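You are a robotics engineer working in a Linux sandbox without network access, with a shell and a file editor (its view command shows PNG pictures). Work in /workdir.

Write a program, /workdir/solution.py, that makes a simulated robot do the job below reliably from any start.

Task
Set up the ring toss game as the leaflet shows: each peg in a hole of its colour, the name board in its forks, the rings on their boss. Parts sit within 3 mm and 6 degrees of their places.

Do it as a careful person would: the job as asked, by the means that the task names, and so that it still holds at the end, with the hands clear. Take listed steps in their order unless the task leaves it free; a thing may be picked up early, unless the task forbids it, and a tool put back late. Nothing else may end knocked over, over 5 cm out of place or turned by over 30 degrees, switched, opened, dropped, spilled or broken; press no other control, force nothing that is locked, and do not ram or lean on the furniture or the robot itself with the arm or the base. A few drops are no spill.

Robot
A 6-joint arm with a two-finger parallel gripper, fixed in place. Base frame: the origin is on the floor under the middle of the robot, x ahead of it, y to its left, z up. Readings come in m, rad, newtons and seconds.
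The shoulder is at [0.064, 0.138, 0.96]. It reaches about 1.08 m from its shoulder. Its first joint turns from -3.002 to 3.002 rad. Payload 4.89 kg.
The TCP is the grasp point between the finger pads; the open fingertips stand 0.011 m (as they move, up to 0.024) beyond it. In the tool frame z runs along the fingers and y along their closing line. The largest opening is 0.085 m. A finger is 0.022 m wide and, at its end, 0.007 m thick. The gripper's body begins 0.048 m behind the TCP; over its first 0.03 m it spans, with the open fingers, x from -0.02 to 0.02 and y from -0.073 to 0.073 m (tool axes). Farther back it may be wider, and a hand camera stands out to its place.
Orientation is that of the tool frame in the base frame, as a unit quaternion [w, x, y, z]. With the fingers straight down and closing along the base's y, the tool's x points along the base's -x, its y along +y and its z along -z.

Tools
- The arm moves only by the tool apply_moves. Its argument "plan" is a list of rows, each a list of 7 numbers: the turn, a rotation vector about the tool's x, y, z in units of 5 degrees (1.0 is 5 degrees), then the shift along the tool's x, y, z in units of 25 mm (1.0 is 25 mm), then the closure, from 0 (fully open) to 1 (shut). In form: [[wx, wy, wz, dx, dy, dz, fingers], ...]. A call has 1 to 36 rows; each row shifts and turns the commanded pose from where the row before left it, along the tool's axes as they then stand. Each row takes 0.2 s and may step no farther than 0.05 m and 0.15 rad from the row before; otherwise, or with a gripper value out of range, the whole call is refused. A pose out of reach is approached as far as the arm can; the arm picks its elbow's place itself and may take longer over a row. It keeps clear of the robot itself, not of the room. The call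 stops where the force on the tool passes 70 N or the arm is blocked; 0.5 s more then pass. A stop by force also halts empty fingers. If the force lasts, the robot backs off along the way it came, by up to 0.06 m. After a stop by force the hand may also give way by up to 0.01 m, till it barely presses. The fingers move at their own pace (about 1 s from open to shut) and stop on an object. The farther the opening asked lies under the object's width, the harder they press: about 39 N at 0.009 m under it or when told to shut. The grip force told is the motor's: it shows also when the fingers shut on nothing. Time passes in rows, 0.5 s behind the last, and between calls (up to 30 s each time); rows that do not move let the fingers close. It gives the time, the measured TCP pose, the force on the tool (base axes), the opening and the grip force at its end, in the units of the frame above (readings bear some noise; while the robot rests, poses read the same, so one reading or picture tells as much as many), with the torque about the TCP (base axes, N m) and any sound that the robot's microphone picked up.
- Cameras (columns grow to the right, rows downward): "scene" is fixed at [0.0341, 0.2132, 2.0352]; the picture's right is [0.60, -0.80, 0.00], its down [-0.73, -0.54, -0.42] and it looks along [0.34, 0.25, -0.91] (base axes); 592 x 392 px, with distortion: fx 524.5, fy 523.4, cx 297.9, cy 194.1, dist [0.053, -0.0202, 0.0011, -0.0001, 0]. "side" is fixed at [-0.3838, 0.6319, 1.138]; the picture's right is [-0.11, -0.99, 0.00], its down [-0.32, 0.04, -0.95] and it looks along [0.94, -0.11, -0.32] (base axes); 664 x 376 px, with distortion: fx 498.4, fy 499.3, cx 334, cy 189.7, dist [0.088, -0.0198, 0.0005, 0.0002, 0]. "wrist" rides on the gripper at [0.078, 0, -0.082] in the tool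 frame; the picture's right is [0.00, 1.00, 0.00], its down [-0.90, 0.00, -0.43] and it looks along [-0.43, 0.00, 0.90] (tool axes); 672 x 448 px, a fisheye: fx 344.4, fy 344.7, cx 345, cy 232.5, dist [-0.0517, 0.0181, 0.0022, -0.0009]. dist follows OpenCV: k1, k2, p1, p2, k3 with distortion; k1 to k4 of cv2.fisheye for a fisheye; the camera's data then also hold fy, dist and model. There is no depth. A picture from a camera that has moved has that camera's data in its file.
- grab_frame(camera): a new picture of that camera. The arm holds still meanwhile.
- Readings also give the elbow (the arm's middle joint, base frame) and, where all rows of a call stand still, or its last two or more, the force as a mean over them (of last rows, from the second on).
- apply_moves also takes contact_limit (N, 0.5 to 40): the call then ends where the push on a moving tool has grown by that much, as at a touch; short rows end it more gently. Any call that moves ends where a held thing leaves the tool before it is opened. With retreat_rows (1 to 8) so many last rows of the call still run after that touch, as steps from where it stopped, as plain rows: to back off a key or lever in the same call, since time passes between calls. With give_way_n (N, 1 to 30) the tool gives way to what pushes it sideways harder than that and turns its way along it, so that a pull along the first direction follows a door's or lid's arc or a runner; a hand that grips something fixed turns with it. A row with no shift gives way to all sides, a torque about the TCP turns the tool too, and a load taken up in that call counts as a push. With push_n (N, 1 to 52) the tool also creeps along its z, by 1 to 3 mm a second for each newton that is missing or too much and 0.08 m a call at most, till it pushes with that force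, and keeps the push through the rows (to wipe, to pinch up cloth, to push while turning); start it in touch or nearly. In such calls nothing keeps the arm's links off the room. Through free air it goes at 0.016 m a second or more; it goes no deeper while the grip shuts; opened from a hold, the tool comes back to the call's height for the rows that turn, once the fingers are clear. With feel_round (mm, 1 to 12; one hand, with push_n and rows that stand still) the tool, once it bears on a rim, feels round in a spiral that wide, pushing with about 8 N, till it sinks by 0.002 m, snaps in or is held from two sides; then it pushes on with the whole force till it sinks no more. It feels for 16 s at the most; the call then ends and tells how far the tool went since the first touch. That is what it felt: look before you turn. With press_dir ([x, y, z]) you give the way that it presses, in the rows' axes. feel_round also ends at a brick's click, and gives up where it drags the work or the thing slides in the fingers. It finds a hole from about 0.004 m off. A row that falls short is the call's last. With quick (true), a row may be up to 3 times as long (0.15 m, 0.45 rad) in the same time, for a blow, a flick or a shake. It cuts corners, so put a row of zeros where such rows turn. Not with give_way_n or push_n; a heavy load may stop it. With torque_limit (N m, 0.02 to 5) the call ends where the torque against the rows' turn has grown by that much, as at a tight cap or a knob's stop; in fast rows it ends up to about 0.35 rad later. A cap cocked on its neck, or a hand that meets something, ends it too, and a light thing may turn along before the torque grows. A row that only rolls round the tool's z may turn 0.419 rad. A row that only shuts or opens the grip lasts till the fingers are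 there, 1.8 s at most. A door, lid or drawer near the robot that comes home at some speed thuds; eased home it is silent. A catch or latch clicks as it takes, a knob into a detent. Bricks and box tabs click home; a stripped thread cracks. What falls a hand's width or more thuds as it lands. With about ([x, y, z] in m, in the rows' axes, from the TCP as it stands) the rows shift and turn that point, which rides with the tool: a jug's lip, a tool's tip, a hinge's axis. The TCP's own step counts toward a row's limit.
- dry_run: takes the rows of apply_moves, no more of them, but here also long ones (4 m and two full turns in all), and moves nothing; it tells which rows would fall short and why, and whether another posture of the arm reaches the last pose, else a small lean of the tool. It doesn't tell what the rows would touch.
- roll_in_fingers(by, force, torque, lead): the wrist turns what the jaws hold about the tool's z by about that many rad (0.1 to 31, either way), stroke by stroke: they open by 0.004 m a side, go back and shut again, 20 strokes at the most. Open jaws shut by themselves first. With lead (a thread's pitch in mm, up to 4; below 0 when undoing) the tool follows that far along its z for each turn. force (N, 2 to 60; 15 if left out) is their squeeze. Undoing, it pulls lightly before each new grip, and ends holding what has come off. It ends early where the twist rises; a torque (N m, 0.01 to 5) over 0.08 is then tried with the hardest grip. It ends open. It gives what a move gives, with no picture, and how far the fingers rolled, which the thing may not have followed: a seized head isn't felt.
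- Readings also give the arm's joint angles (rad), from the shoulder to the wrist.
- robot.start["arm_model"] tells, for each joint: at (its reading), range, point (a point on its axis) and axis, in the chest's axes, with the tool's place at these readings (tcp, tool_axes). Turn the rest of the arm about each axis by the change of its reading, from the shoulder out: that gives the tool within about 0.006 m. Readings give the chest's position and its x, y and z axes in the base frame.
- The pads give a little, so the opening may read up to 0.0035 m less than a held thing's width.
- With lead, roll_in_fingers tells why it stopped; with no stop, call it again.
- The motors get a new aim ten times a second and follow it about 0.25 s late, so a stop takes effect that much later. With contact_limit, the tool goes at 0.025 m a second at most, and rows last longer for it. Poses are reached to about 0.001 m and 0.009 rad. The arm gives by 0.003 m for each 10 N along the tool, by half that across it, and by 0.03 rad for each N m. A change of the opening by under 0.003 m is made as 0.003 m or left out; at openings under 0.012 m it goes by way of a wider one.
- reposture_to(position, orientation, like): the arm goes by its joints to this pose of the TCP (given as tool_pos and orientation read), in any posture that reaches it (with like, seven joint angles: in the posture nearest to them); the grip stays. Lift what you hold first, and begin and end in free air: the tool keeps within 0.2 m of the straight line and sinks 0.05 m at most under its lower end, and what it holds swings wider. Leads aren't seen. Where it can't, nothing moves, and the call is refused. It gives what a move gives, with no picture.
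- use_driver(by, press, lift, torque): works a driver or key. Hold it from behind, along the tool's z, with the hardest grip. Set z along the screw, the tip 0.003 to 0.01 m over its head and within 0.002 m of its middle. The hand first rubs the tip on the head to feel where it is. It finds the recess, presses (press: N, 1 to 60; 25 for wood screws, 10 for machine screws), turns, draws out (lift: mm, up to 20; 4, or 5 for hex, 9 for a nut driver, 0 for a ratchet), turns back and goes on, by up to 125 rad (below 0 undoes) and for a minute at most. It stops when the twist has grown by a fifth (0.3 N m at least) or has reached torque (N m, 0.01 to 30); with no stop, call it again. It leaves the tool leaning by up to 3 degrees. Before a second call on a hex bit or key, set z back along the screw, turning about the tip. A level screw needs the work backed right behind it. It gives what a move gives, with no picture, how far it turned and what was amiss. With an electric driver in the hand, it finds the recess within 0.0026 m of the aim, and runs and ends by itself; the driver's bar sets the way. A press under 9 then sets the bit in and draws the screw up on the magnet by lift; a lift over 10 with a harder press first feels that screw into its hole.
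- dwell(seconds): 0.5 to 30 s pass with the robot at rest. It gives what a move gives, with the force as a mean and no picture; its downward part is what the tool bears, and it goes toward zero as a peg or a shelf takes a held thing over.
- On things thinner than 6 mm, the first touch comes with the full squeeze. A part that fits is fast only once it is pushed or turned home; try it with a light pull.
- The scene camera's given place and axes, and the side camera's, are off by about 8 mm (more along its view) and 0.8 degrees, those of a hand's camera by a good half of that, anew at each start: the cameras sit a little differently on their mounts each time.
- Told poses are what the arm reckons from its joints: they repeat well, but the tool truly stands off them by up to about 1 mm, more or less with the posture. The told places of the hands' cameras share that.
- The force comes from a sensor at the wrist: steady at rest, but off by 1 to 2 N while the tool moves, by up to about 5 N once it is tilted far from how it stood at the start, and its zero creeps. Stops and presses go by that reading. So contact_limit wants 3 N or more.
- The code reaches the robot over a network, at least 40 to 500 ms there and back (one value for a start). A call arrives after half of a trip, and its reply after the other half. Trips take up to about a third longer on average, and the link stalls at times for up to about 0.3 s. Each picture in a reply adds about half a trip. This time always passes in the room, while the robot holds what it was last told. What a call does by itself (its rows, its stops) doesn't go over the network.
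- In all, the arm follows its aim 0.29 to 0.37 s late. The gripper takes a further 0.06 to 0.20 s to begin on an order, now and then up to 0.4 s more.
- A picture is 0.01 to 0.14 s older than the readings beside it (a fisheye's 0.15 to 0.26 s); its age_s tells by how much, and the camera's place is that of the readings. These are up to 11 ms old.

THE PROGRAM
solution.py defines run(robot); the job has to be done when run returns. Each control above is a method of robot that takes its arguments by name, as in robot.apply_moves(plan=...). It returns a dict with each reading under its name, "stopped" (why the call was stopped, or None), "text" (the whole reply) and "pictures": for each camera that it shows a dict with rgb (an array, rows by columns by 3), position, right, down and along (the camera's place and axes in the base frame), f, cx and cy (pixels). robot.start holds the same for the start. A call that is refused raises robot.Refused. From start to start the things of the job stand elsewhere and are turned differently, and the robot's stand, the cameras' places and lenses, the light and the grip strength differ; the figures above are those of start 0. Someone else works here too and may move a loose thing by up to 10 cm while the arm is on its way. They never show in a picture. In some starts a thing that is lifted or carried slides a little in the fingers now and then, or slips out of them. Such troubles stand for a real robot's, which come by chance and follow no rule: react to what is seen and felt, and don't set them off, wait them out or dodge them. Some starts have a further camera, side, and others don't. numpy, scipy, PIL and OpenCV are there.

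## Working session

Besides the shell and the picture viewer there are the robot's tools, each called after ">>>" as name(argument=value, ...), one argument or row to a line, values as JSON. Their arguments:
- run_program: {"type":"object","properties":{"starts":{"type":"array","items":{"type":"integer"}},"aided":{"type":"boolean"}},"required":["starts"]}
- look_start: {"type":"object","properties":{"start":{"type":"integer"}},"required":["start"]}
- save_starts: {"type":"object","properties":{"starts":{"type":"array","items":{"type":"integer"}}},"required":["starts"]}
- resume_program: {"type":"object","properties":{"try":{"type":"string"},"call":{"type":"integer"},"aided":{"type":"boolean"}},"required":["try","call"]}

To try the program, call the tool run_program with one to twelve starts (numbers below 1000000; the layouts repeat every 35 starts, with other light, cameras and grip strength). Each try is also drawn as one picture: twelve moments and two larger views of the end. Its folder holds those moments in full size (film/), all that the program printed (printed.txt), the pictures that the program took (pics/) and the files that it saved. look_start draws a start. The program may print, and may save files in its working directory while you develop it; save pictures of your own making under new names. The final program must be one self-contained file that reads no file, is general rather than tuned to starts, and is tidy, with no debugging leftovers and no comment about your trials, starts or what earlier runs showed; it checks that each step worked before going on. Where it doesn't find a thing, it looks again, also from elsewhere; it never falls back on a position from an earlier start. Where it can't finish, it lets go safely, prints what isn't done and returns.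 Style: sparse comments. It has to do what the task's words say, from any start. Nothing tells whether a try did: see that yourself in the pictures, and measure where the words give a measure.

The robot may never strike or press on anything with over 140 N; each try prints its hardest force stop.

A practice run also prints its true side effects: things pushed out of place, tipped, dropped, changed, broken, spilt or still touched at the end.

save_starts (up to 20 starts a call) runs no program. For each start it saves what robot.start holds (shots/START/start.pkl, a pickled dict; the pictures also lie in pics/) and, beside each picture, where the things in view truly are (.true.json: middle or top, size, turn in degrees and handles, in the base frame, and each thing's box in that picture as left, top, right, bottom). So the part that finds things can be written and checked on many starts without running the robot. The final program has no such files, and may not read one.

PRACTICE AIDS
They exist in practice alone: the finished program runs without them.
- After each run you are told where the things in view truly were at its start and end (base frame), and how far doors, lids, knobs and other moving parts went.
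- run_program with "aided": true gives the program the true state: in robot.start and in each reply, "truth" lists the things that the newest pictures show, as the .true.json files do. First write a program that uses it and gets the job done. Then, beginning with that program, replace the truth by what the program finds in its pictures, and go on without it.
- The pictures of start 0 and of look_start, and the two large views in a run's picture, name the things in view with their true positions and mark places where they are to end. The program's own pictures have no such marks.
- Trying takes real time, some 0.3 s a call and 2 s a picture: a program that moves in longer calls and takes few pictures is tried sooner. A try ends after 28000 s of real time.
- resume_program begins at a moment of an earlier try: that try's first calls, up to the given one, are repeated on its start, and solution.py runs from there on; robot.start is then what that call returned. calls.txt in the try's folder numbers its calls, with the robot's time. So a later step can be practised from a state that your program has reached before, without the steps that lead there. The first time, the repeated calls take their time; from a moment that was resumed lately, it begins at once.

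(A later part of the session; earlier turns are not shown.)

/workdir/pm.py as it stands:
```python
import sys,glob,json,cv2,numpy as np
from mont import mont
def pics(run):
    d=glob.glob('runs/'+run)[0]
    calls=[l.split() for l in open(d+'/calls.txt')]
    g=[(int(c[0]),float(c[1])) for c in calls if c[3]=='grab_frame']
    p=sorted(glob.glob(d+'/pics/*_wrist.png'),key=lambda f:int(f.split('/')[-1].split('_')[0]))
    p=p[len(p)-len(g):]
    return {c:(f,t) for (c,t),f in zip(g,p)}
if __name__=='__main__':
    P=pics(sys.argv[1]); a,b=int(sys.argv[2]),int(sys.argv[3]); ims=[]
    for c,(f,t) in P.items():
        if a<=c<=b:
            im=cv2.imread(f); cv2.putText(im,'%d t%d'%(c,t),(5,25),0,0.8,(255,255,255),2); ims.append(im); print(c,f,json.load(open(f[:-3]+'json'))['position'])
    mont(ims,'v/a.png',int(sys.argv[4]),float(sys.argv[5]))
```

```bash
cd /workdir && pkill -f MemAvailable; sort -k2 -n mem.log | head -2; cat measure.py; head -2 end53.txt; cat t73.py; ls runs/060_start1202; cat > end60.txt <<'E'
1202 357 634 -48 327 653 223 661 273 605 277 709 323 550 377 598 380 702 430 646 329 757 470 676 363 794 416 735 377 493 378 493 377 493
1216 327 536 -42 302 448 190 549 245 498 239 602 294 552 342 605 350 502 398 556 287 655 435 589 316 697 375 643 362 398 361 397 362 398
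1187 452 515 -45 417 636 474 480 369 481 366 585 420 532 316 534 470 584 524 532 422 428 563 563 449 676 507 619 480 377 479 377 481 375
1159 265 549 -45 232 566 286 514 179 619 182 515 235 463 129 568 283 618 336 565 230 670 375 598 262 710 318 654 292 409 290 411 290 410
1160 297 569 -47 266 588 317 534 370 582 215 643 265 484 162 593 318 637 213 539 267 691 409 613 300 729 354 671 320 428 320 428 320 428
1161 385 616 -47 352 531 250 641 458 628 301 586 353 635 405 580 406 683 302 690 356 739 497 658 388 776 443 717 406 475 406 475 406 475
1162 506 571 -46 474 693 371 594 423 644 577 585 474 590 526 639 526 536 422 540 473 486 618 616 508 732 563 673 529 431 529 431 529 431
1163 387 517 -47 353 432 409 585 303 488 459 529 356 536 253 542 406 481 305 591 358 639 500 559 392 678 446 619 408 376 408 376 408 376
1164 437 571 -44 405 588 455 640 351 640 356 536 401 691 301 588 459 536 509 588 410 484 547 620 432 732 489 677 467 432 467 432 467 432
1166 502 573 -45 468 694 366 592 417 643 574 588 470 590 523 537 521 641 419 540 472 486 613 620 500 733 557 676 530 433 529 433 529 434
1168 423 641 -46 390 556 443 605 495 655 340 610 391 660 287 665 443 709 340 713 391 764 424 802 535 685 480 743 446 501 446 501 446 501
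1169 430 641 -45 399 555 450 710 502 657 347 609 398 659 451 606 294 662 346 712 396 763 541 688 429 802 485 744 456 500 456 500 456 501
E
python measure.py end60.txt; python t73.py '060_*'
```

```text
MemAvailable:     857708 kB
MemAvailable:     857780 kB
import numpy as np, sys
from scipy.optimize import least_squares
H={c:[] for c in 'ybr'}
for r in range(3):
    for k in range(3): H['ybr'[(k-r)%3]].append((-110+75*k,62-72*r))
H.update(f=[(-115,112),(45,112)],n=[(-35,112)],o=[(118,-80)])
for line in open(sys.argv[1]):
    v=line.split(); bx,by,a=map(float,v[1:4]); P=np.array(v[4:],float).reshape(15,2); kinds='ybrrybbryffnooo'
    def err(x):
        t=np.radians(x[2]); Q=(P-x[:2])@np.array([[np.cos(t),-np.sin(t)],[np.sin(t),np.cos(t)]])
        idx=[int(np.argmin(np.linalg.norm(np.array(H[k])-q,axis=1))) for k,q in zip(kinds,Q)]
        return np.array([q-H[k][i] for k,q,i in zip(kinds,Q,idx)]),idx
    x=least_squares(lambda x:err(x)[0][:11].ravel(),[bx,by,a],bounds=([bx-.5,by-.5,a-.5],[bx+.5,by+.5,a+.5])).x
    e,idx=err(x); d=np.linalg.norm(e,axis=1)
    print(v[0],'distinct holes',len(set(zip(kinds[:11],idx))),'pegs %.1f forks %.1f name %.1f rings %.1f mm'%(d[:9].max(),d[9:11].max(),d[11],d[12:].max()))
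1165 339 539 -49 308 558 358 502 412 550 259 615 304 455 205 568 362 606 254 512 313 663 452 579 348 699 400 639 357 398 356 398 356 398
1135 256 540 -44 221 661 277 505 170 609 328 556 224 557 120 558 274 609 174 505 228 453 252 701 367 589 310 645 285 400 285 401 285 400
from replay import *
import glob,os
rows=[]
for run in sorted(os.path.basename(d) for d in glob.glob('runs/'+sys.argv[1])):
    t=Tape(run); t.calibrate(); w=t.world; row=[]
    for c in t.calls[15:]:
        f=t.P[c][0]; v=t.view(c); p=carry(invert(w.board),v.tool[:3,3])
        if (np.abs(p[:2])<BOARD.solids[0].half[:2]+0.005).all() and p[2]<0.175 and np.linalg.norm(v.eye-carry(w.board,(p[0],p[1],0.03)))<0.225:
            im=cv2.imread(f)[130:400,270:420]; im=cv2.resize(im,(80,144),interpolation=cv2.INTER_AREA); cv2.putText(im,str(c),(2,12),0,0.45,(255,0,255),1); row.append(im)
    lab=np.zeros((144,44,3),np.uint8); cv2.putText(lab,run[-4:],(2,70),0,0.45,(255,255,255),1)
    rows.append(np.hstack([lab]+row)); print(run,len(row))
W=max(r.shape[1] for r in rows)
cv2.imwrite('v/b.png',np.vstack([np.pad(r,((0,0),(0,W-r.shape[1]),(0,0))) for r in rows]))
calls.txt
film
film.png
pics
printed.txt
solution.py
1202 distinct holes 11 pegs 0.9 forks 0.6 name 1.0 rings 0.8 mm
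1216 distinct holes 11 pegs 1.0 forks 0.9 name 0.8 rings 1.1 mm
1187 distinct holes 11 pegs 0.9 forks 0.7 name 1.5 rings 1.9 mm
1159 distinct holes 11 pegs 0.8 forks 0.8 name 0.6 rings 2.9 mm
1160 distinct holes 11 pegs 0.9 forks 0.6 name 0.9 rings 0.7 mm
1161 distinct holes 11 pegs 0.8 forks 0.9 name 0.5 rings 0.2 mm
1162 distinct holes 11 pegs 1.0 forks 0.6 name 0.9 rings 0.4 mm
1163 distinct holes 11 pegs 1.1 forks 0.7 name 0.7 rings 0.5 mm
1164 distinct holes 11 pegs 0.8 forks 0.7 name 1.2 rings 0.5 mm
1166 distinct holes 11 pegs 0.7 forks 0.2 name 0.8 rings 1.6 mm
1168 distinct holes 11 pegs 1.1 forks 0.8 name 0.8 rings 0.5 mm
1169 distinct holes 11 pegs 0.8 forks 0.3 name 1.0 rings 1.2 mm
060_start1159 23
060_start1160 17
060_start1161 20
060_start1162 18
060_start1163 17
060_start1164 19
060_start1166 18
060_start1168 18
060_start1169 20
060_start1187 21
060_start1202 18
060_start1216 20
```

View /workdir/v/b.png

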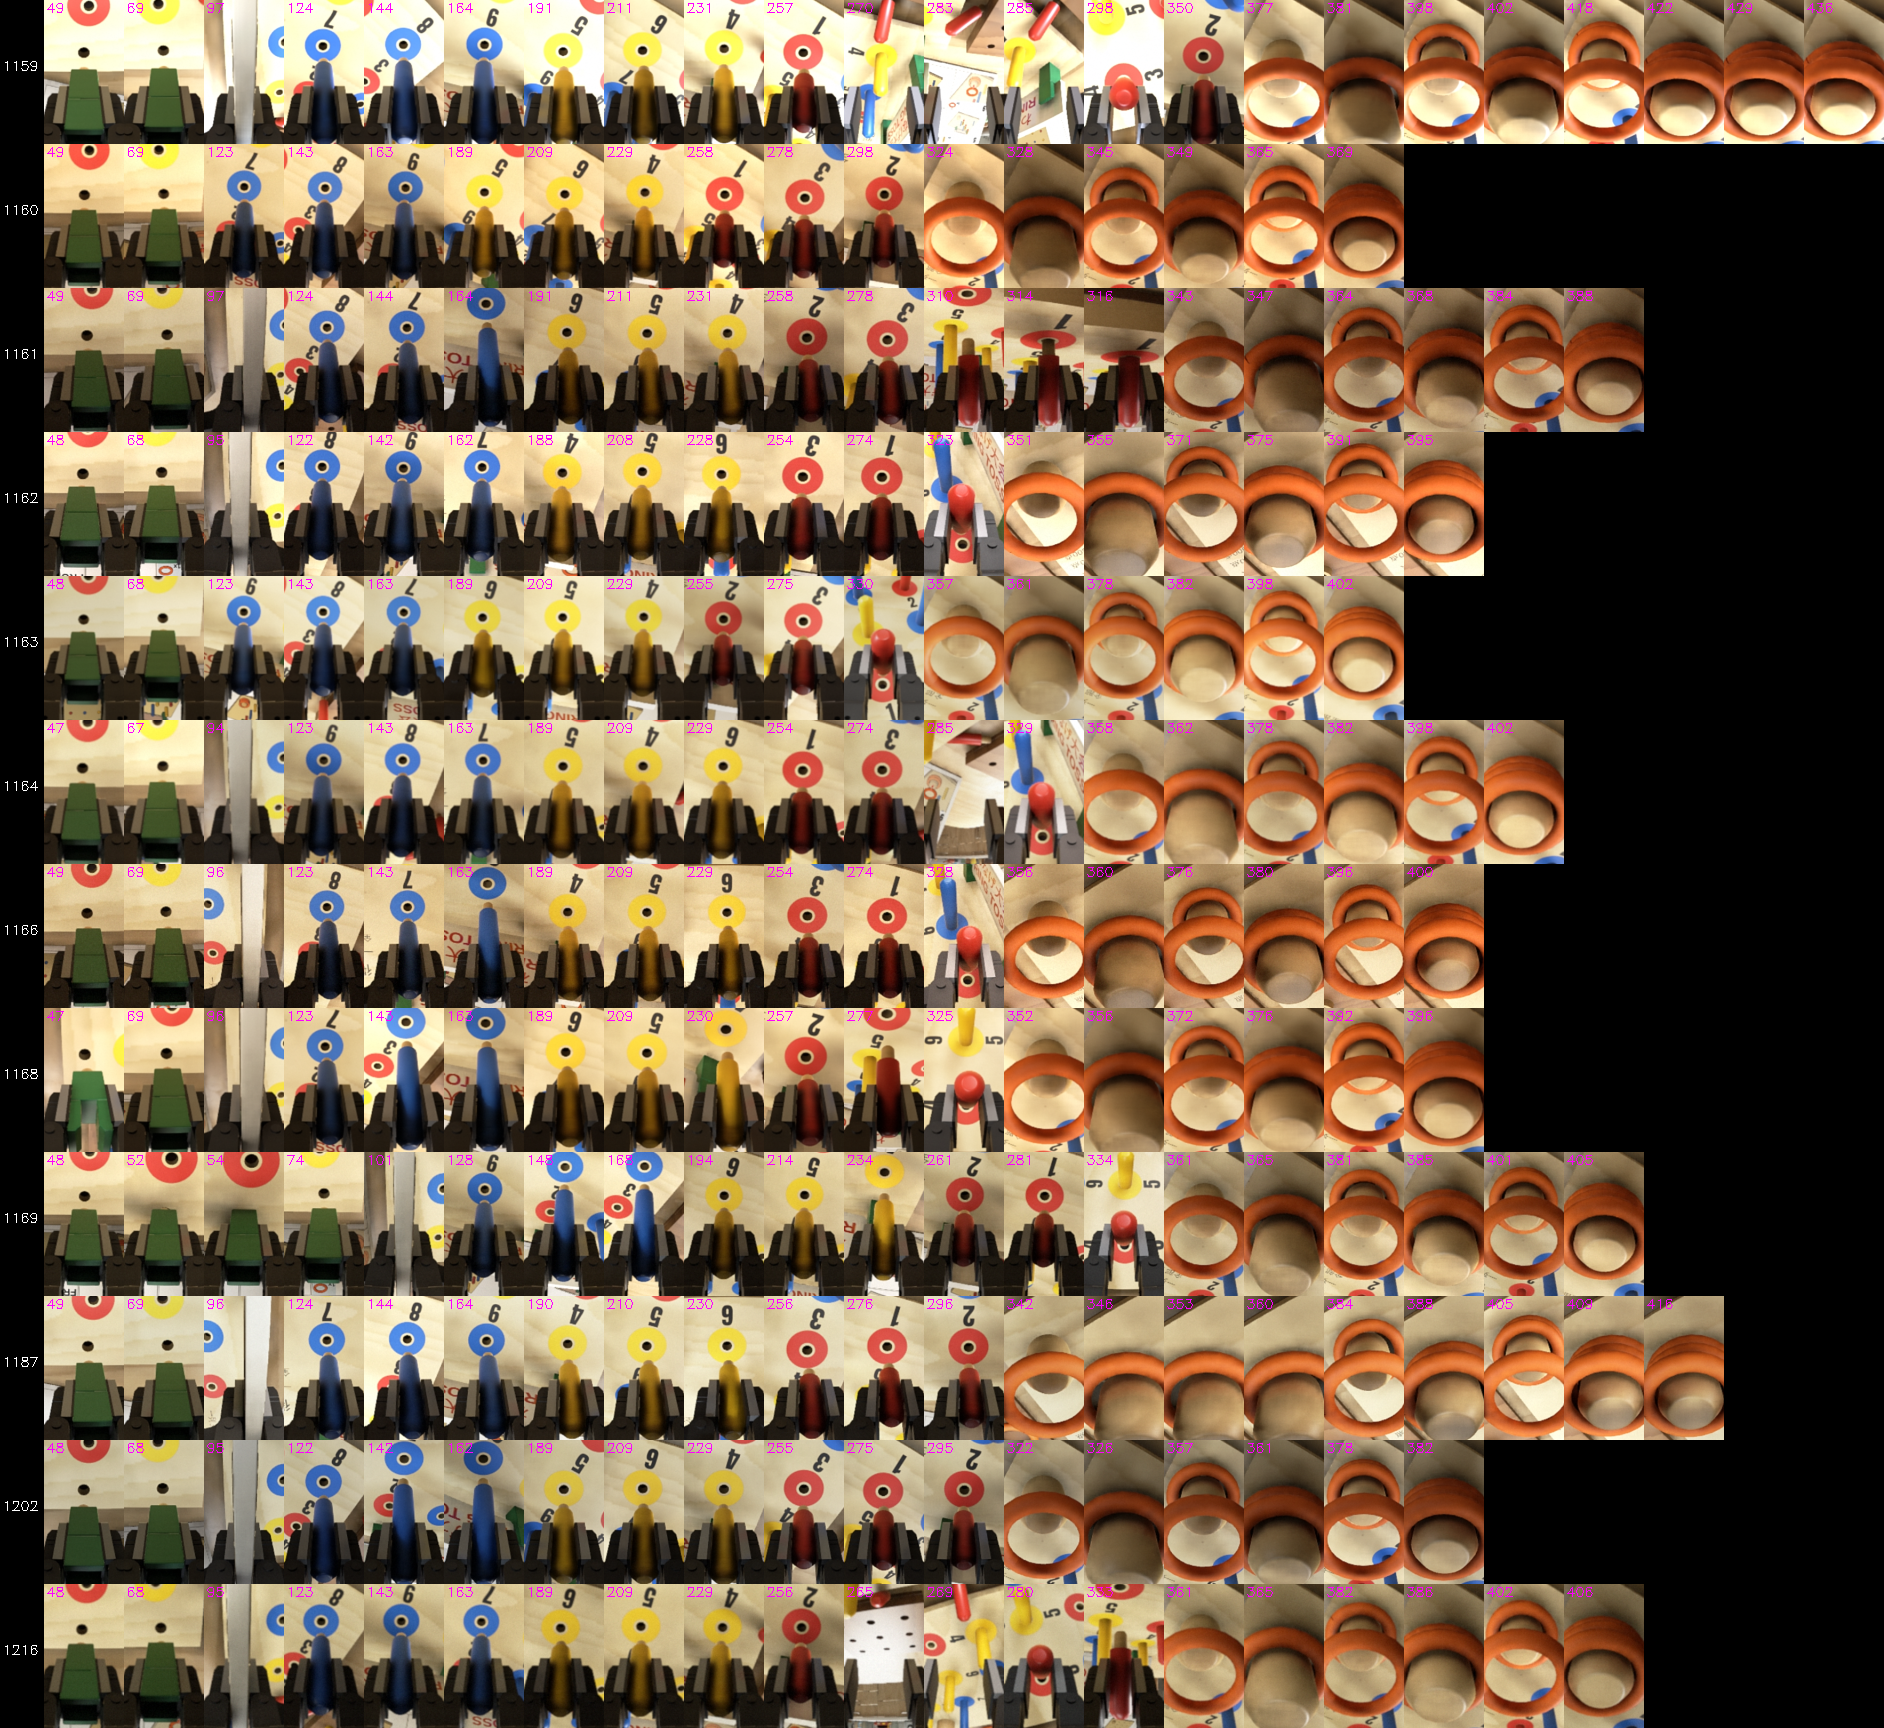

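```bash
cd /workdir && tail -100 runs/060_start1159/calls.txt | tr '\n' ';'; echo; tail -100 runs/060_start1202/calls.txt | tr '\n' ';'; cat src/d_plan.py
```

```text
359 943.0 s grab_frame;360 948.2 s apply_moves;361 948.5 s grab_frame;362 955.3 s apply_moves;363 955.7 s grab_frame;364 960.9 s apply_moves;365 961.2 s grab_frame;366 968.7 s apply_moves;367 970.5 s apply_moves;368 970.9 s grab_frame;369 972.6 s apply_moves;370 979.8 s apply_moves;371 980.1 s grab_frame;372 982.8 s apply_moves;373 984.9 s apply_moves;374 986.5 s apply_moves;375 986.9 s grab_frame;376 990.2 s apply_moves;377 990.5 s grab_frame;378 992.4 s apply_moves;379 997.1 s apply_moves;380 998.7 s apply_moves;381 999.1 s grab_frame;382 1001.7 s apply_moves;383 1003.9 s apply_moves;384 1007.3 s apply_moves;385 1007.6 s grab_frame;386 1012.8 s apply_moves;387 1013.1 s grab_frame;388 1017.6 s apply_moves;389 1017.9 s grab_frame;390 1019.7 s apply_moves;391 1026.3 s apply_moves;392 1026.6 s grab_frame;393 1029.2 s apply_moves;394 1031.4 s apply_moves;395 1033.0 s apply_moves;396 1033.3 s grab_frame;397 1038.8 s apply_moves;398 1039.1 s grab_frame;399 1041.0 s apply_moves;400 1045.1 s apply_moves;401 1046.5 s apply_moves;402 1046.9 s grab_frame;403 1049.5 s apply_moves;404 1051.5 s apply_moves;405 1055.5 s apply_moves;406 1055.8 s grab_frame;407 1061.0 s apply_moves;408 1061.3 s grab_frame;409 1066.1 s apply_moves;410 1066.5 s grab_frame;411 1068.2 s apply_moves;412 1074.8 s apply_moves;413 1075.1 s grab_frame;414 1077.7 s apply_moves;415 1079.9 s apply_moves;416 1080.3 s grab_frame;417 1084.8 s apply_moves;418 1085.1 s grab_frame;419 1086.9 s apply_moves;420 1091.2 s apply_moves;421 1092.7 s apply_moves;422 1093.1 s grab_frame;423 1094.9 s apply_moves;424 1097.1 s apply_moves;425 1098.7 s apply_moves;426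 1100.3 s apply_moves;427 1101.8 s apply_moves;428 1103.3 s apply_moves;429 1103.7 s grab_frame;430 1105.5 s apply_moves;431 1107.9 s apply_moves;432 1109.5 s apply_moves;433 1111.1 s apply_moves;434 1112.6 s apply_moves;435 1114.2 s apply_moves;436 1114.5 s grab_frame;437 1116.4 s apply_moves;438 1118.8 s apply_moves;439 1120.3 s apply_moves;440 1121.9 s apply_moves;441 1123.4 s apply_moves;442 1125.0 s apply_moves;443 1127.3 s apply_moves;444 1129.3 s apply_moves;445 1134.3 s apply_moves;446 1134.7 s grab_frame;447 1139.0 s apply_moves;448 1139.4 s grab_frame;449 1144.8 s apply_moves;450 1145.1 s grab_frame;451 1153.8 s apply_moves;452 1154.2 s grab_frame;453 1159.2 s apply_moves;454 1159.5 s grab_frame;455 1163.7 s apply_moves;456 1164.1 s grab_frame;457 1167.9 s apply_moves;458 1168.2 s grab_frame;
299 711.0 s apply_moves;300 712.9 s apply_moves;301 717.6 s apply_moves;302 717.8 s grab_frame;303 722.8 s apply_moves;304 723.0 s grab_frame;305 728.1 s apply_moves;306 728.3 s grab_frame;307 734.6 s apply_moves;308 734.8 s grab_frame;309 739.9 s apply_moves;310 740.1 s grab_frame;311 745.3 s apply_moves;312 747.2 s apply_moves;313 747.4 s grab_frame;314 749.0 s apply_moves;315 756.1 s apply_moves;316 756.3 s grab_frame;317 758.8 s apply_moves;318 760.9 s apply_moves;319 762.4 s apply_moves;320 762.6 s grab_frame;321 767.4 s apply_moves;322 767.6 s grab_frame;323 769.3 s apply_moves;324 774.0 s apply_moves;325 775.5 s apply_moves;326 775.7 s grab_frame;327 778.1 s apply_moves;328 780.3 s apply_moves;329 785.2 s apply_moves;330 785.4 s grab_frame;331 790.3 s apply_moves;332 790.5 s grab_frame;333 795.6 s apply_moves;334 795.8 s grab_frame;335 797.4 s apply_moves;336 803.5 s apply_moves;337 804.8 s apply_moves;338 807.1 s apply_moves;339 809.2 s apply_moves;340 813.7 s apply_moves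;341 813.9 s grab_frame;342 819.0 s apply_moves;343 819.2 s grab_frame;344 822.3 s apply_moves;345 822.5 s grab_frame;346 827.3 s apply_moves;347 827.5 s grab_frame;348 834.9 s apply_moves;349 835.1 s grab_frame;350 836.7 s apply_moves;351 843.2 s apply_moves;352 843.4 s grab_frame;353 845.9 s apply_moves;354 848.0 s apply_moves;355 848.2 s grab_frame;356 852.4 s apply_moves;357 852.6 s grab_frame;358 854.2 s apply_moves;359 858.2 s apply_moves;360 859.7 s apply_moves;361 859.9 s grab_frame;362 862.4 s apply_moves;363 864.3 s apply_moves;364 869.2 s apply_moves;365 869.4 s grab_frame;366 874.3 s apply_moves;367 874.5 s grab_frame;368 878.2 s apply_moves;369 878.4 s grab_frame;370 880.0 s apply_moves;371 886.5 s apply_moves;372 886.8 s grab_frame;373 889.0 s apply_moves;374 891.1 s apply_moves;375 892.6 s apply_moves;376 892.8 s grab_frame;377 896.5 s apply_moves;378 896.7 s grab_frame;379 898.4 s apply_moves;380 902.5 s apply_moves;381 904.0 s apply_moves;382 904.2 s grab_frame;383 906.7 s apply_moves;384 908.6 s apply_moves;385 913.0 s apply_moves;386 913.3 s grab_frame;387 918.3 s apply_moves;388 918.5 s grab_frame;389 923.5 s apply_moves;390 923.8 s grab_frame;391 932.4 s apply_moves;392 932.6 s grab_frame;393 937.6 s apply_moves;394 937.9 s grab_frame;395 941.7 s apply_moves;396 941.9 s grab_frame;397 945.3 s apply_moves;398 945.5 s grab_frame;# ---------------------------------------------------------------- planning

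class Grasp:
    """A tool pose in the part's frame, the width that it grips, and how much is to be said against it."""

    def __init__(self, pose, width, cost):
        self.pose, self.width, self.cost = pose, width, cost


def side_grasp(height, slant, width, depth=np.inf):
    """Across the part's y, leaning from its axis by slant, the fingers reaching at most depth past the axis."""
    R = turn(x=np.pi) @ turn(y=slant)
    outward = np.sign(slant) * np.array([np.cos(slant), 0, np.sin(slant)])
    corner = 11 * MM * abs(outward[0]) + (finger_reach(width) - PAD_MIDDLE) * outward[2]
    return shift(z=height) @ R @ shift(*-(outward * max(0, corner - depth) + (0, 0, PAD_MIDDLE)))


def ring_grasps():
    for slant, (depth, cost) in itertools.product((0, -0.26, 0.26, -0.5, 0.5), ((9 * MM, 0), (4.8 * MM, 0.3))):
        reach = finger_reach(0.068) - (depth - 5 * MM * abs(np.sin(slant))) / np.cos(slant)
        pose = shift(z=6 * MM) @ turn(x=np.pi) @ turn(y=slant) @ shift(6 * MM * np.sign(slant), 0, -reach)
        yield Grasp(pose, 0.069, cost + abs(slant))


def sign_grasps():
    """By its faces or, where it lies on one, across its top and bottom edges."""
    for roll, slant, (x, z, cost) in itertools.product((0, np.pi), (0, -0.26, 0.26, -0.5, 0.5),
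                                                       ((0, 33, 0), (-35, 40, 0.5), (35, 40, 0.5))):
        yield Grasp(shift(x * MM) @ turn(z=roll) @ side_grasp(z * MM, slant, 8 * MM), 8 * MM, cost)
    for roll, x, depth in itertools.product((0, np.pi), (0, -20, 20, -40, 40), (9, 6.5, 4.5, 3.5, 2.5)):
        pose = shift(x * MM, (depth - 4) * MM, 30 * MM) @ turn(x=-np.pi / 2) @ turn(z=roll)
        yield Grasp(pose @ shift(z=-finger_reach(0.06)), 0.06, abs(x) / 80 + 10 / depth)


def post_grasps(shape):
    """Across a peg or fork at many slants, or from end to end."""
    faces = [(0, 22 * MM), (np.pi / 2, 20 * MM)] if shape is FORK else [(0, 16 * MM)]
    length, girth = shape.length, shape.girth
    depths = [(np.inf, 0), (girth + 4 * MM, 0.2), (girth - 1.5 * MM, 0.4), (girth - 4 * MM, 1)]
    depths += [(-2 * MM, 2)] * (shape is FORK)
    for (roll, width), degrees in itertools.product(faces, range(-150, 151, 15)):
        heights = [(length - 22 * MM, 0), (length - 14 * MM, 0.1)]
        heights += [(length / 2, 0.2), (24 * MM, 1), (length - 7 * MM, 1)] * (abs(degrees) >= 45)
        for (height, a), (depth, b) in itertools.product(heights, depths if abs(degrees) > 15 else depths[:1]):
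            yield Grasp(turn(z=roll) @ side_grasp(height, np.radians(degrees), width, depth), width, a + b)
    if length < 0.08:
        across = frame((0, 0, length / 2), np.array([[0, 0, 1], [1, 0, 0], [0, 1, 0]]))
        for (roll, _), side, aside, depth in itertools.product(faces, (0, np.pi), (0, -4, 4), (1.5, 5.5)):
            back = finger_reach(length) - girth + depth * MM
            pose = turn(z=roll) @ across @ turn(z=side) @ shift(aside * MM, 0, -back)
            yield Grasp(pose, length, 1 + 0.05 * abs(aside) + 0.1 * depth)


@functools.cache
def grasps(shape):
    return list(ring_grasps() if shape is RING else sign_grasps() if shape is SIGN else post_grasps(shape))


def rolls(shape):
    """The turns about its own axis that leave a part looking the same."""
    count = {FORK: 2, SIGN: 1}.get(shape, 24)
    return [turn(z=2 * np.pi * i / count) for i in range(count)]


class Choices:
    """Poses that a part may be counted as having, or may be brought to, each with a cost."""

    def __init__(self, shape, entries):
        entries = [(T @ R, cost, kind) for T, cost, kind in entries for R in rolls(shape)]
        self.shape = shape
        self.poses = np.array([T for T, _, _ in entries]).reshape(-1, 4, 4)
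        self.costs = np.array([cost for _, cost, _ in entries])
        self.kinds = [kind for _, _, kind in entries]


class Stance:
    def __init__(self, cost, tool, opening, part, kind):
        self.cost, self.tool, self.opening, self.part, self.kind = cost, tool, opening, part, kind


class Planner:
    def __init__(self, model, world):
        self.model, self.world = model, world
        self.failed = []
        self.aside = None

    def crowding(self, tool, width, solids, own, margin=0.7 * MM):
        """How tight it is for the hand to come down to this pose and shut, and the best opening for that."""
        shut = gaps(carry(tool, hand_skin(round(width, 3))), solids)
        if shut.min() < margin:
            return None
        q = self.model.solve(tool)
        if q is None or self.model.solve(lift(tool, 0.09)) is None:
            return None
        if gaps(self.model.spheres(q), solids, 0.1).min() < 0.07:
            return None
        options, way = [], -tool[:3, 2] if sideways(tool) else UP
        for opening in {round(min(width + spare * MM, 0.085), 3) for spare in (16, 10, 6)}:
            skin = carry(tool, hand_skin(opening))
            room = np.min([gaps(skin + h * MM * way, solids + own, 8 * MM) for h in (0, 10, 25, 50, 90)], 0)
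            room[:len(shut)] = np.minimum(room[:len(shut)], shut)
            if room.min() > margin:
                options.append((0.7 * ((1 - room / (8 * MM)) ** 2).sum(), opening))
        return min(options, default=None)

    def stance(self, choices, grasp, solids, limit=np.inf, margin=0.7 * MM):
        """The best tool pose for this grasp among the choices, if it costs less than the limit."""
        tools = choices.poses @ grasp.pose
        bounds = choices.costs + np.arccos(np.clip(-tools[:, 2, 2], -1, 1)) ** 2
        homeward = unit(self.model.points[0, :2] - tools[:, :2, 3])
        bounds += 0.15 * (1 - (tools[:, :2, 0] * homeward).sum(1)) * tools[:, 2, 2] ** 4
        bounds += 9 * ((tools[:, 2, 2] > -0.2) & ~sideways(tools))
        for apart in (np.abs(tools - T) for T in self.failed):
            bounds += (apart[:, :3, 3].max(1) < 0.01) & (apart[:, :3, :3].max((1, 2)) < 0.2)
        best, limit = None, min(limit, 9)
        for i in np.argsort(bounds):
            if bounds[i] > limit - 0.03:
                break
            found = self.crowding(tools[i], grasp.width, solids, choices.shape.at(choices.poses[i]), margin)
            if found and bounds[i] + found[0] < limit:
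                limit = bounds[i] + found[0]
                best = Stance(limit, tools[i], found[1], choices.poses[i], choices.kinds[i])
        return best

    def homes(self, part):
        """The part's vacant places and, for a new grip, the rack's free holes."""
        shape, world = part.shape, self.world
        places = [] if part is self.aside else world.due(shape)
        entries = [(T, 0, "place") for T in places if set(world.blockers(shape, T)) <= {part}]
        if shape is SIGN:
            entries += [(lift(T, 19 * MM), 2, "slots") for T, _, _ in entries]
        if shape.length and RACK in world.located:
            for T in (world.fixtures[RACK] @ hole for hole in RACK_HOLES):
                if set(world.blockers(shape, T, 0.02)) <= {part} and distance(T, part.pose) > 0.01:
                    entries += [(T @ turn(z=i * np.pi / 4), 1.2, "rack") for i in range(4 if shape is FORK else 1)]
        return Choices(shape, entries)

    def rests(self, part):
        """Open spots where the part can be laid down and taken up again the right way."""
        shape, world, entries = part.shape, self.world, []
        solids, ways = world.solids(part), [np.eye(4)]
        regrasp = side_grasp(shape.length - 14 * MM, np.pi / 3, 2 * shape.girth, shape.girth - 1.5 * MM)
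        if shape is SIGN:
            ways.append(shift(0, -0.03, shape.girth) @ turn(x=-np.pi / 2))
        elif shape.length:
            ways = [turn(z=a) @ shift(-shape.length / 2, 0, shape.girth) @ turn(y=np.pi / 2)
                    for a in np.arange(8) * np.pi / 4]
        for base in (b for b in (BOARD, TRAY, RACK) if b in world.fixtures):
            half = base.solids[0].half
            for x, y in itertools.product(*[np.linspace(0.055 - h, h - 0.055, int(h / 0.045) + 1) for h in half[:2]]):
                spot = world.fixtures[base] @ shift(x, y, 2 * half[2])
                standing = [s for s in solids if s.centre[2, 3] > spot[2, 3] or s.colour == shape.colour]
                if gaps(carry(spot, [(0, 0, 5 * MM)]), standing, 0.1).min(initial=1) < 0.05:
                    continue
                for T in (spot @ way for way in ways):
                    cost = 2 * distance(spot, part.pose) + 2 * (base is BOARD and part is self.aside)
                    if shape.length:
                        cost += (self.crowding(T @ regrasp, 2 * shape.girth, solids, []) or [3])[0]
                    if gaps(carry(T, shape.skin), standing).min(initial=1) > 4 * MM:
                        entries += [(T @ turn(z=a), cost, "rest") for a in (0, np.pi / 2)[:1 + (shape is FORK)]]
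        return Choices(shape, entries)

    def pick(self, part):
        """The best grasp from which the part can go to its place, or else somewhere handier."""
        solids, start = self.world.solids(part), Choices(part.shape, [(part.pose, 0, "pick")])
        for targets in (self.homes, self.rests):
            targets, best, limit = targets(part), None, np.inf

            def least(grasp):
                return [(c.costs + np.arccos(np.clip(-(c.poses @ grasp.pose)[:, 2, 2], -1, 1)) ** 2).min(initial=9)
                        for c in (start, targets)]

            for grasp in sorted(grasps(part.shape), key=lambda g: g.cost + sum(least(g))):
                take = self.stance(start, grasp, solids, limit - grasp.cost - least(grasp)[1])
                put = take and self.stance(targets, grasp, solids, limit - grasp.cost - take.cost)
                if put:
                    best, limit = (grasp, take), grasp.cost + take.cost + put.cost
            if best:
                return best
        return None

    def drag(self, part):
        """Where the shut fingertips can press on a lying part, and the shift that takes it farthest into the open."""
        solids, shape = self.world.solids(part), part.shape
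        skin, options = carry(part.pose, shape.skin), []
        standing = [s for s in solids if s.corners()[:, 2].max() > skin[:, 2].min() + 3 * MM]
        tight = np.minimum(gaps(skin, standing), 2 * MM) - 0.7 * MM

        def ground(point):
            return min(solid.entry(point, -UP[None])[0] for solid in solids)

        points = carry(part.pose, aspect(shape, part.pose, part.middle + UP).core)[:5]
        for angle in np.arange(16) * np.pi / 8:
            way = (part.pose[:3, 0 if shape is SIGN else 2] * (1, 1, 0) + 1e-6) @ turn(z=angle)[:3, :3]
            for length in np.arange(4, 125, 4) * MM:
                move = length * unit(way)
                room = gaps(skin + move, standing, 0.04)
                if (room < tight).any() or abs(ground(points[0] + move) - ground(points[0])) > 12 * MM:
                    break
                if length > 0.01:
                    options.append((((1 - room / 0.04) ** 2).sum() + length, move))
        tools = []
        for (slant, aside), point, yaw in itertools.product(((0, 0), (0, 8), (0, -8), (0.4, 11), (-0.4, -11)),
                                                            points, np.arange(8) * np.pi / 4):
            top = skin[np.linalg.norm((skin - point)[:, :2], axis=1) < 9 * MM, 2].max()
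            tool = hand_down((*point[:2], top), yaw + heading(self.world.board)) @ turn(y=slant)
            tools.append(tool @ shift(aside * MM, 0, -finger_reach(0)))
        tools = list(itertools.islice((T for T in tools if self.crowding(T, 0, solids, [], 1.5 * MM)), 12))
        for (_, move), tool in itertools.product(sorted(options, key=lambda option: option[0])[:80], tools):
            if all(self.crowding(shift(*move * t) @ tool, 0, solids, [], 1.5 * MM) for t in (1, 0.8, 0.6, 0.4, 0.2)):
                return tool, move
        return None

    def put(self, part, grasp):
        solids = self.world.solids(part)
        for targets, margin in itertools.product((self.homes, self.rests), (0.7 * MM, -2 * MM)):
            if found := self.stance(targets(part), grasp, solids, margin=margin):
                return found
        raise Trouble(f"nowhere to put a {part.shape.name}")

    def free(self, tool, skin, solids, floor):
        points = carry(tool, skin)
        return points[:, 2].min() > floor and gaps(points, solids, 0.025).min() > 0.02

    def arch(self, path, skin, floor):
        """The path raised into the lowest arch that clears everything, or None."""
        solids, heights = self.world.solids(), []
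        for T in path:
            z = max(T[2, 3], floor + MM - (carry(T, skin)[:, 2].min() - T[2, 3]))
            while not self.free(at_height(T, z), skin, solids, floor):
                z += 0.01
            heights.append(z)
        heights = np.r_[heights[0], maximum_filter1d(heights, 5)[1:-1], heights[-1]]
        for i, j in itertools.combinations(range(len(path)), 2):
            heights[i:j + 1] = np.maximum(heights[i:j + 1], np.linspace(heights[i], heights[j], j + 1 - i))
        path = [at_height(T, z) for T, z in zip(path, heights)]
        return path if all(self.model.solve(T, slack=0.15) is not None for T in path[1:]) else None

    def viewpoints(self, spot, count, here, reach=0.2):
        """Tool poses from which the wrist camera sees the spot from well different sides."""
        solids, skin, options = self.world.solids(), hand_skin(0.085), []
        screens = [s for s in solids if s.gap(spot[None])[0] > 2 * MM]
        probes = spot + 0.015 * np.array([(0, 0, 0), (1, 0, 0), (-1, 0, 0), (0, 1, 0), (0, -1, 0)])
        for azimuth, slant in itertools.product(np.arange(12) * np.pi / 6, (0.15, 0.45, 0.7, 0.9)):
            ray = np.array([np.sin(slant) * np.cos(azimuth), np.sin(slant) * np.sin(azimuth), np.cos(slant)])
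            for extra in np.arange(0, 0.2, 0.02):
                eye = spot + (reach + extra) * ray
                tool = hand_down(eye, azimuth) @ turn(y=0.245 - slant) @ shift(*-LENS)
                if self.free(tool, skin, solids, self.world.table + HEADROOM + 5 * MM):
                    q = self.model.solve(tool)
                    if q is not None and gaps(self.model.spheres(q), solids, 0.1).min() > 0.08:
                        hidden = np.min([s.entry(probes, unit(eye - probes)) for s in screens], 0) < reach
                        options.append((tool, ray, 1.5 * hidden.mean() + 4 * extra + 0.5 * abs(slant - 0.4)))
                    break
        chosen = []
        while options and len(chosen) < count:
            def cost(option):
                apart = min([np.arccos(min(1, option[1] @ other[1])) for other in chosen], default=0)
                return option[2] - 2.5 * min(apart, 0.75) + 0.05 * np.linalg.norm(rotvec(invert(here) @ option[0]))

            chosen.append(options.pop(int(np.argmin([cost(option) for option in options]))))
        chosen.sort(key=lambda option: self.model.solve(option[0])[5])
        return [tool for tool, _, _ in chosen]
```

```bash
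cd /workdir && python pm.py 060_start1159 377 450 5 0.58 | tail -1; cp v/a.png v/c.png; python pm.py 060_start1202 330 352 4 0.7 | tail -9; sed -n 62,144p src/b1_model.py
```

```text
450 runs/060_start1159/pics/499_wrist.png [0.1905, 0.4671, 1.0307]
330 runs/060_start1202/pics/374_wrist.png [0.6539, 0.3947, 0.925]
332 runs/060_start1202/pics/376_wrist.png [0.5196, 0.3161, 0.9252]
334 runs/060_start1202/pics/378_wrist.png [0.488, 0.3838, 0.9301]
341 runs/060_start1202/pics/386_wrist.png [0.6088, 0.3161, 0.9252]
343 runs/060_start1202/pics/388_wrist.png [0.4734, 0.3943, 0.925]
345 runs/060_start1202/pics/390_wrist.png [0.532, 0.3345, 0.9252]
347 runs/060_start1202/pics/392_wrist.png [0.6671, 0.4137, 0.9249]
349 runs/060_start1202/pics/394_wrist.png [0.5608, 0.2901, 0.9297]
352 runs/060_start1202/pics/397_wrist.png [0.5606, 0.2901, 0.8282]

def sign_side(side):
    """One printed side of the name board."""
    shape = Shape(SIGN.name, SIGN.solids, [("white", s.corners()[s.corners()[:, 1] * side > 0]) for s in SIGN.solids],
                  [(x, 4 * side, z) for x in (0, -90, -45, 45, 90) for z in (20, 52)], 4)
    shape.face = Solid((-100, -24, 0), (100, 24, 4)).at(shift(z=36 * MM) @ turn(x=-side * np.pi / 2))
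    return shape


def aspect(shape, T, eye):
    """What shows of a part: of the name board only what faces up is bright enough."""
    if shape is not SIGN or abs(T[2, 2]) > 0.7:
        return shape
    return SIGN_SIDES[int(carry(invert(T), eye)[1] > 0)]


def ring_shape():
    def tube(angles):
        return np.vstack([circle(29.5 + 6 * np.cos(a), 6 + 6 * np.sin(a), count=40) for a in angles])

    shape = Shape("ring", [cylinder(35, 0, 12, colour="orange")], [("orange", tube(np.linspace(-1.2, 1.2, 7)))],
                  circle(29.5, 6, count=10) / MM, 6, [(*BOSS, z) for z in (24, 36, 48)])
    shape.skin = tube(np.arange(8) * np.pi / 4)
    return shape


def slab_shape(name, colour, slab, *others):
    return Shape(name, [slab, *others], [(colour, slab.corners())])


PEGS = {colour: peg_shape(colour, length) for colour, length in (("blue", 94), ("yellow", 79), ("red", 64))}
FORK, SIGN, RING = fork_shape(), sign_shape(), ring_shape()
SIGN_SIDES = [sign_side(-1), sign_side(1)]
STEPS = [FORK, SIGN, *PEGS.values(), RING]

BOARD = Shape("board",
              [Solid((-160, -135, 0), (160, 135, 24)), cylinder(21, 24, 60, *BOSS), cylinder(15, 60, 68, *BOSS),
               *[cylinder(21, 23, 24, x, y, colour) for colour, x, y in HOLES]],
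              [(colour, circle(21, 24, x, y, 40)) for colour, x, y in HOLES])
RACK = slab_shape("rack", "brown", Solid((-80, -80, 0), (80, 80, 22)))
RACK_HOLES = poses(itertools.product((-50, 0, 50), (-50, 0, 50), [8]))
TRAY = slab_shape("tray", "brown", Solid((-123, -113, 0), (123, 110, 8)),
                  *[cylinder(13, 8, 22, x) for x in (-50, 50)],
                  *[Solid((x - 9, y, 8), (x + 9, y + 7, 18)) for x in (-45, 45) for y in (63, 80)])
CLIPS = shift(0, 75 * MM, 8 * MM)
LEAFLET = slab_shape("leaflet", "white", Solid((-210, 0, -1), (210, 297, 0), colour="white").at(turn(x=np.pi / 3)),
                     Solid((-210, 0, 0), (210, 180, 1)))
BEHIND_BOARD = shift(y=183 * MM)
TABLE = Solid((-900, -500, -60), (900, 700, 0))


# ---------------------------------------------------------------- the hand (tool frame)

HEADROOM = 0.115
LENS = np.array([0.078, 0.0, -0.082])
PAD_MIDDLE = 5 * MM
HAND_BODY = [Solid((-20, -42, -90), (20, 42, -48)), cylinder(42, -190, -62), Solid((35, -22, -125), (104, 22, -66))]


def finger_reach(opening):
    """How far the fingertips stand beyond the TCP."""
    return np.sqrt(0.057 ** 2 - (opening / 2 - 0.005) ** 2) - 0.0325


def finger_solids(opening):
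    """Tip, pad and the three links behind them, for both fingers."""
    h, tip = opening / 2 / MM, finger_reach(opening) / MM
    joint, knuckle = np.array([0, h + 25.7, tip - 51]), np.array([0, min(55.5 + 0.3 * h, 62.5), -63 - 0.57 * h])
    link = joint - knuckle
    along = shift(*knuckle * MM) @ turn(x=np.arctan2(-link[1], link[2]))
    one = [Solid((-11, h, tip - 10), (11, h + 7.5, tip)), Solid((-11, h, tip - 38), (11, h + 11.5, tip - 10)),
           Solid((-18, h, -50), (18, h + 34, tip - 38)), Solid((-14, -12, 0), (14, 7, np.linalg.norm(link))).at(along),
           Solid((-14, 30, -95), (14, knuckle[1] + 7, knuckle[2]))]
    return [solid.at(turn(z=a)) for solid in one for a in (0, np.pi)]


@functools.cache
def hand_skin(opening):
    solids = finger_solids(opening) + HAND_BODY
    steps = [4, 4, 6, 6] + [10] * 6 + [12] * 3
    return np.vstack([solid.surface(step * MM) for solid, step in zip(solids, steps)])
```

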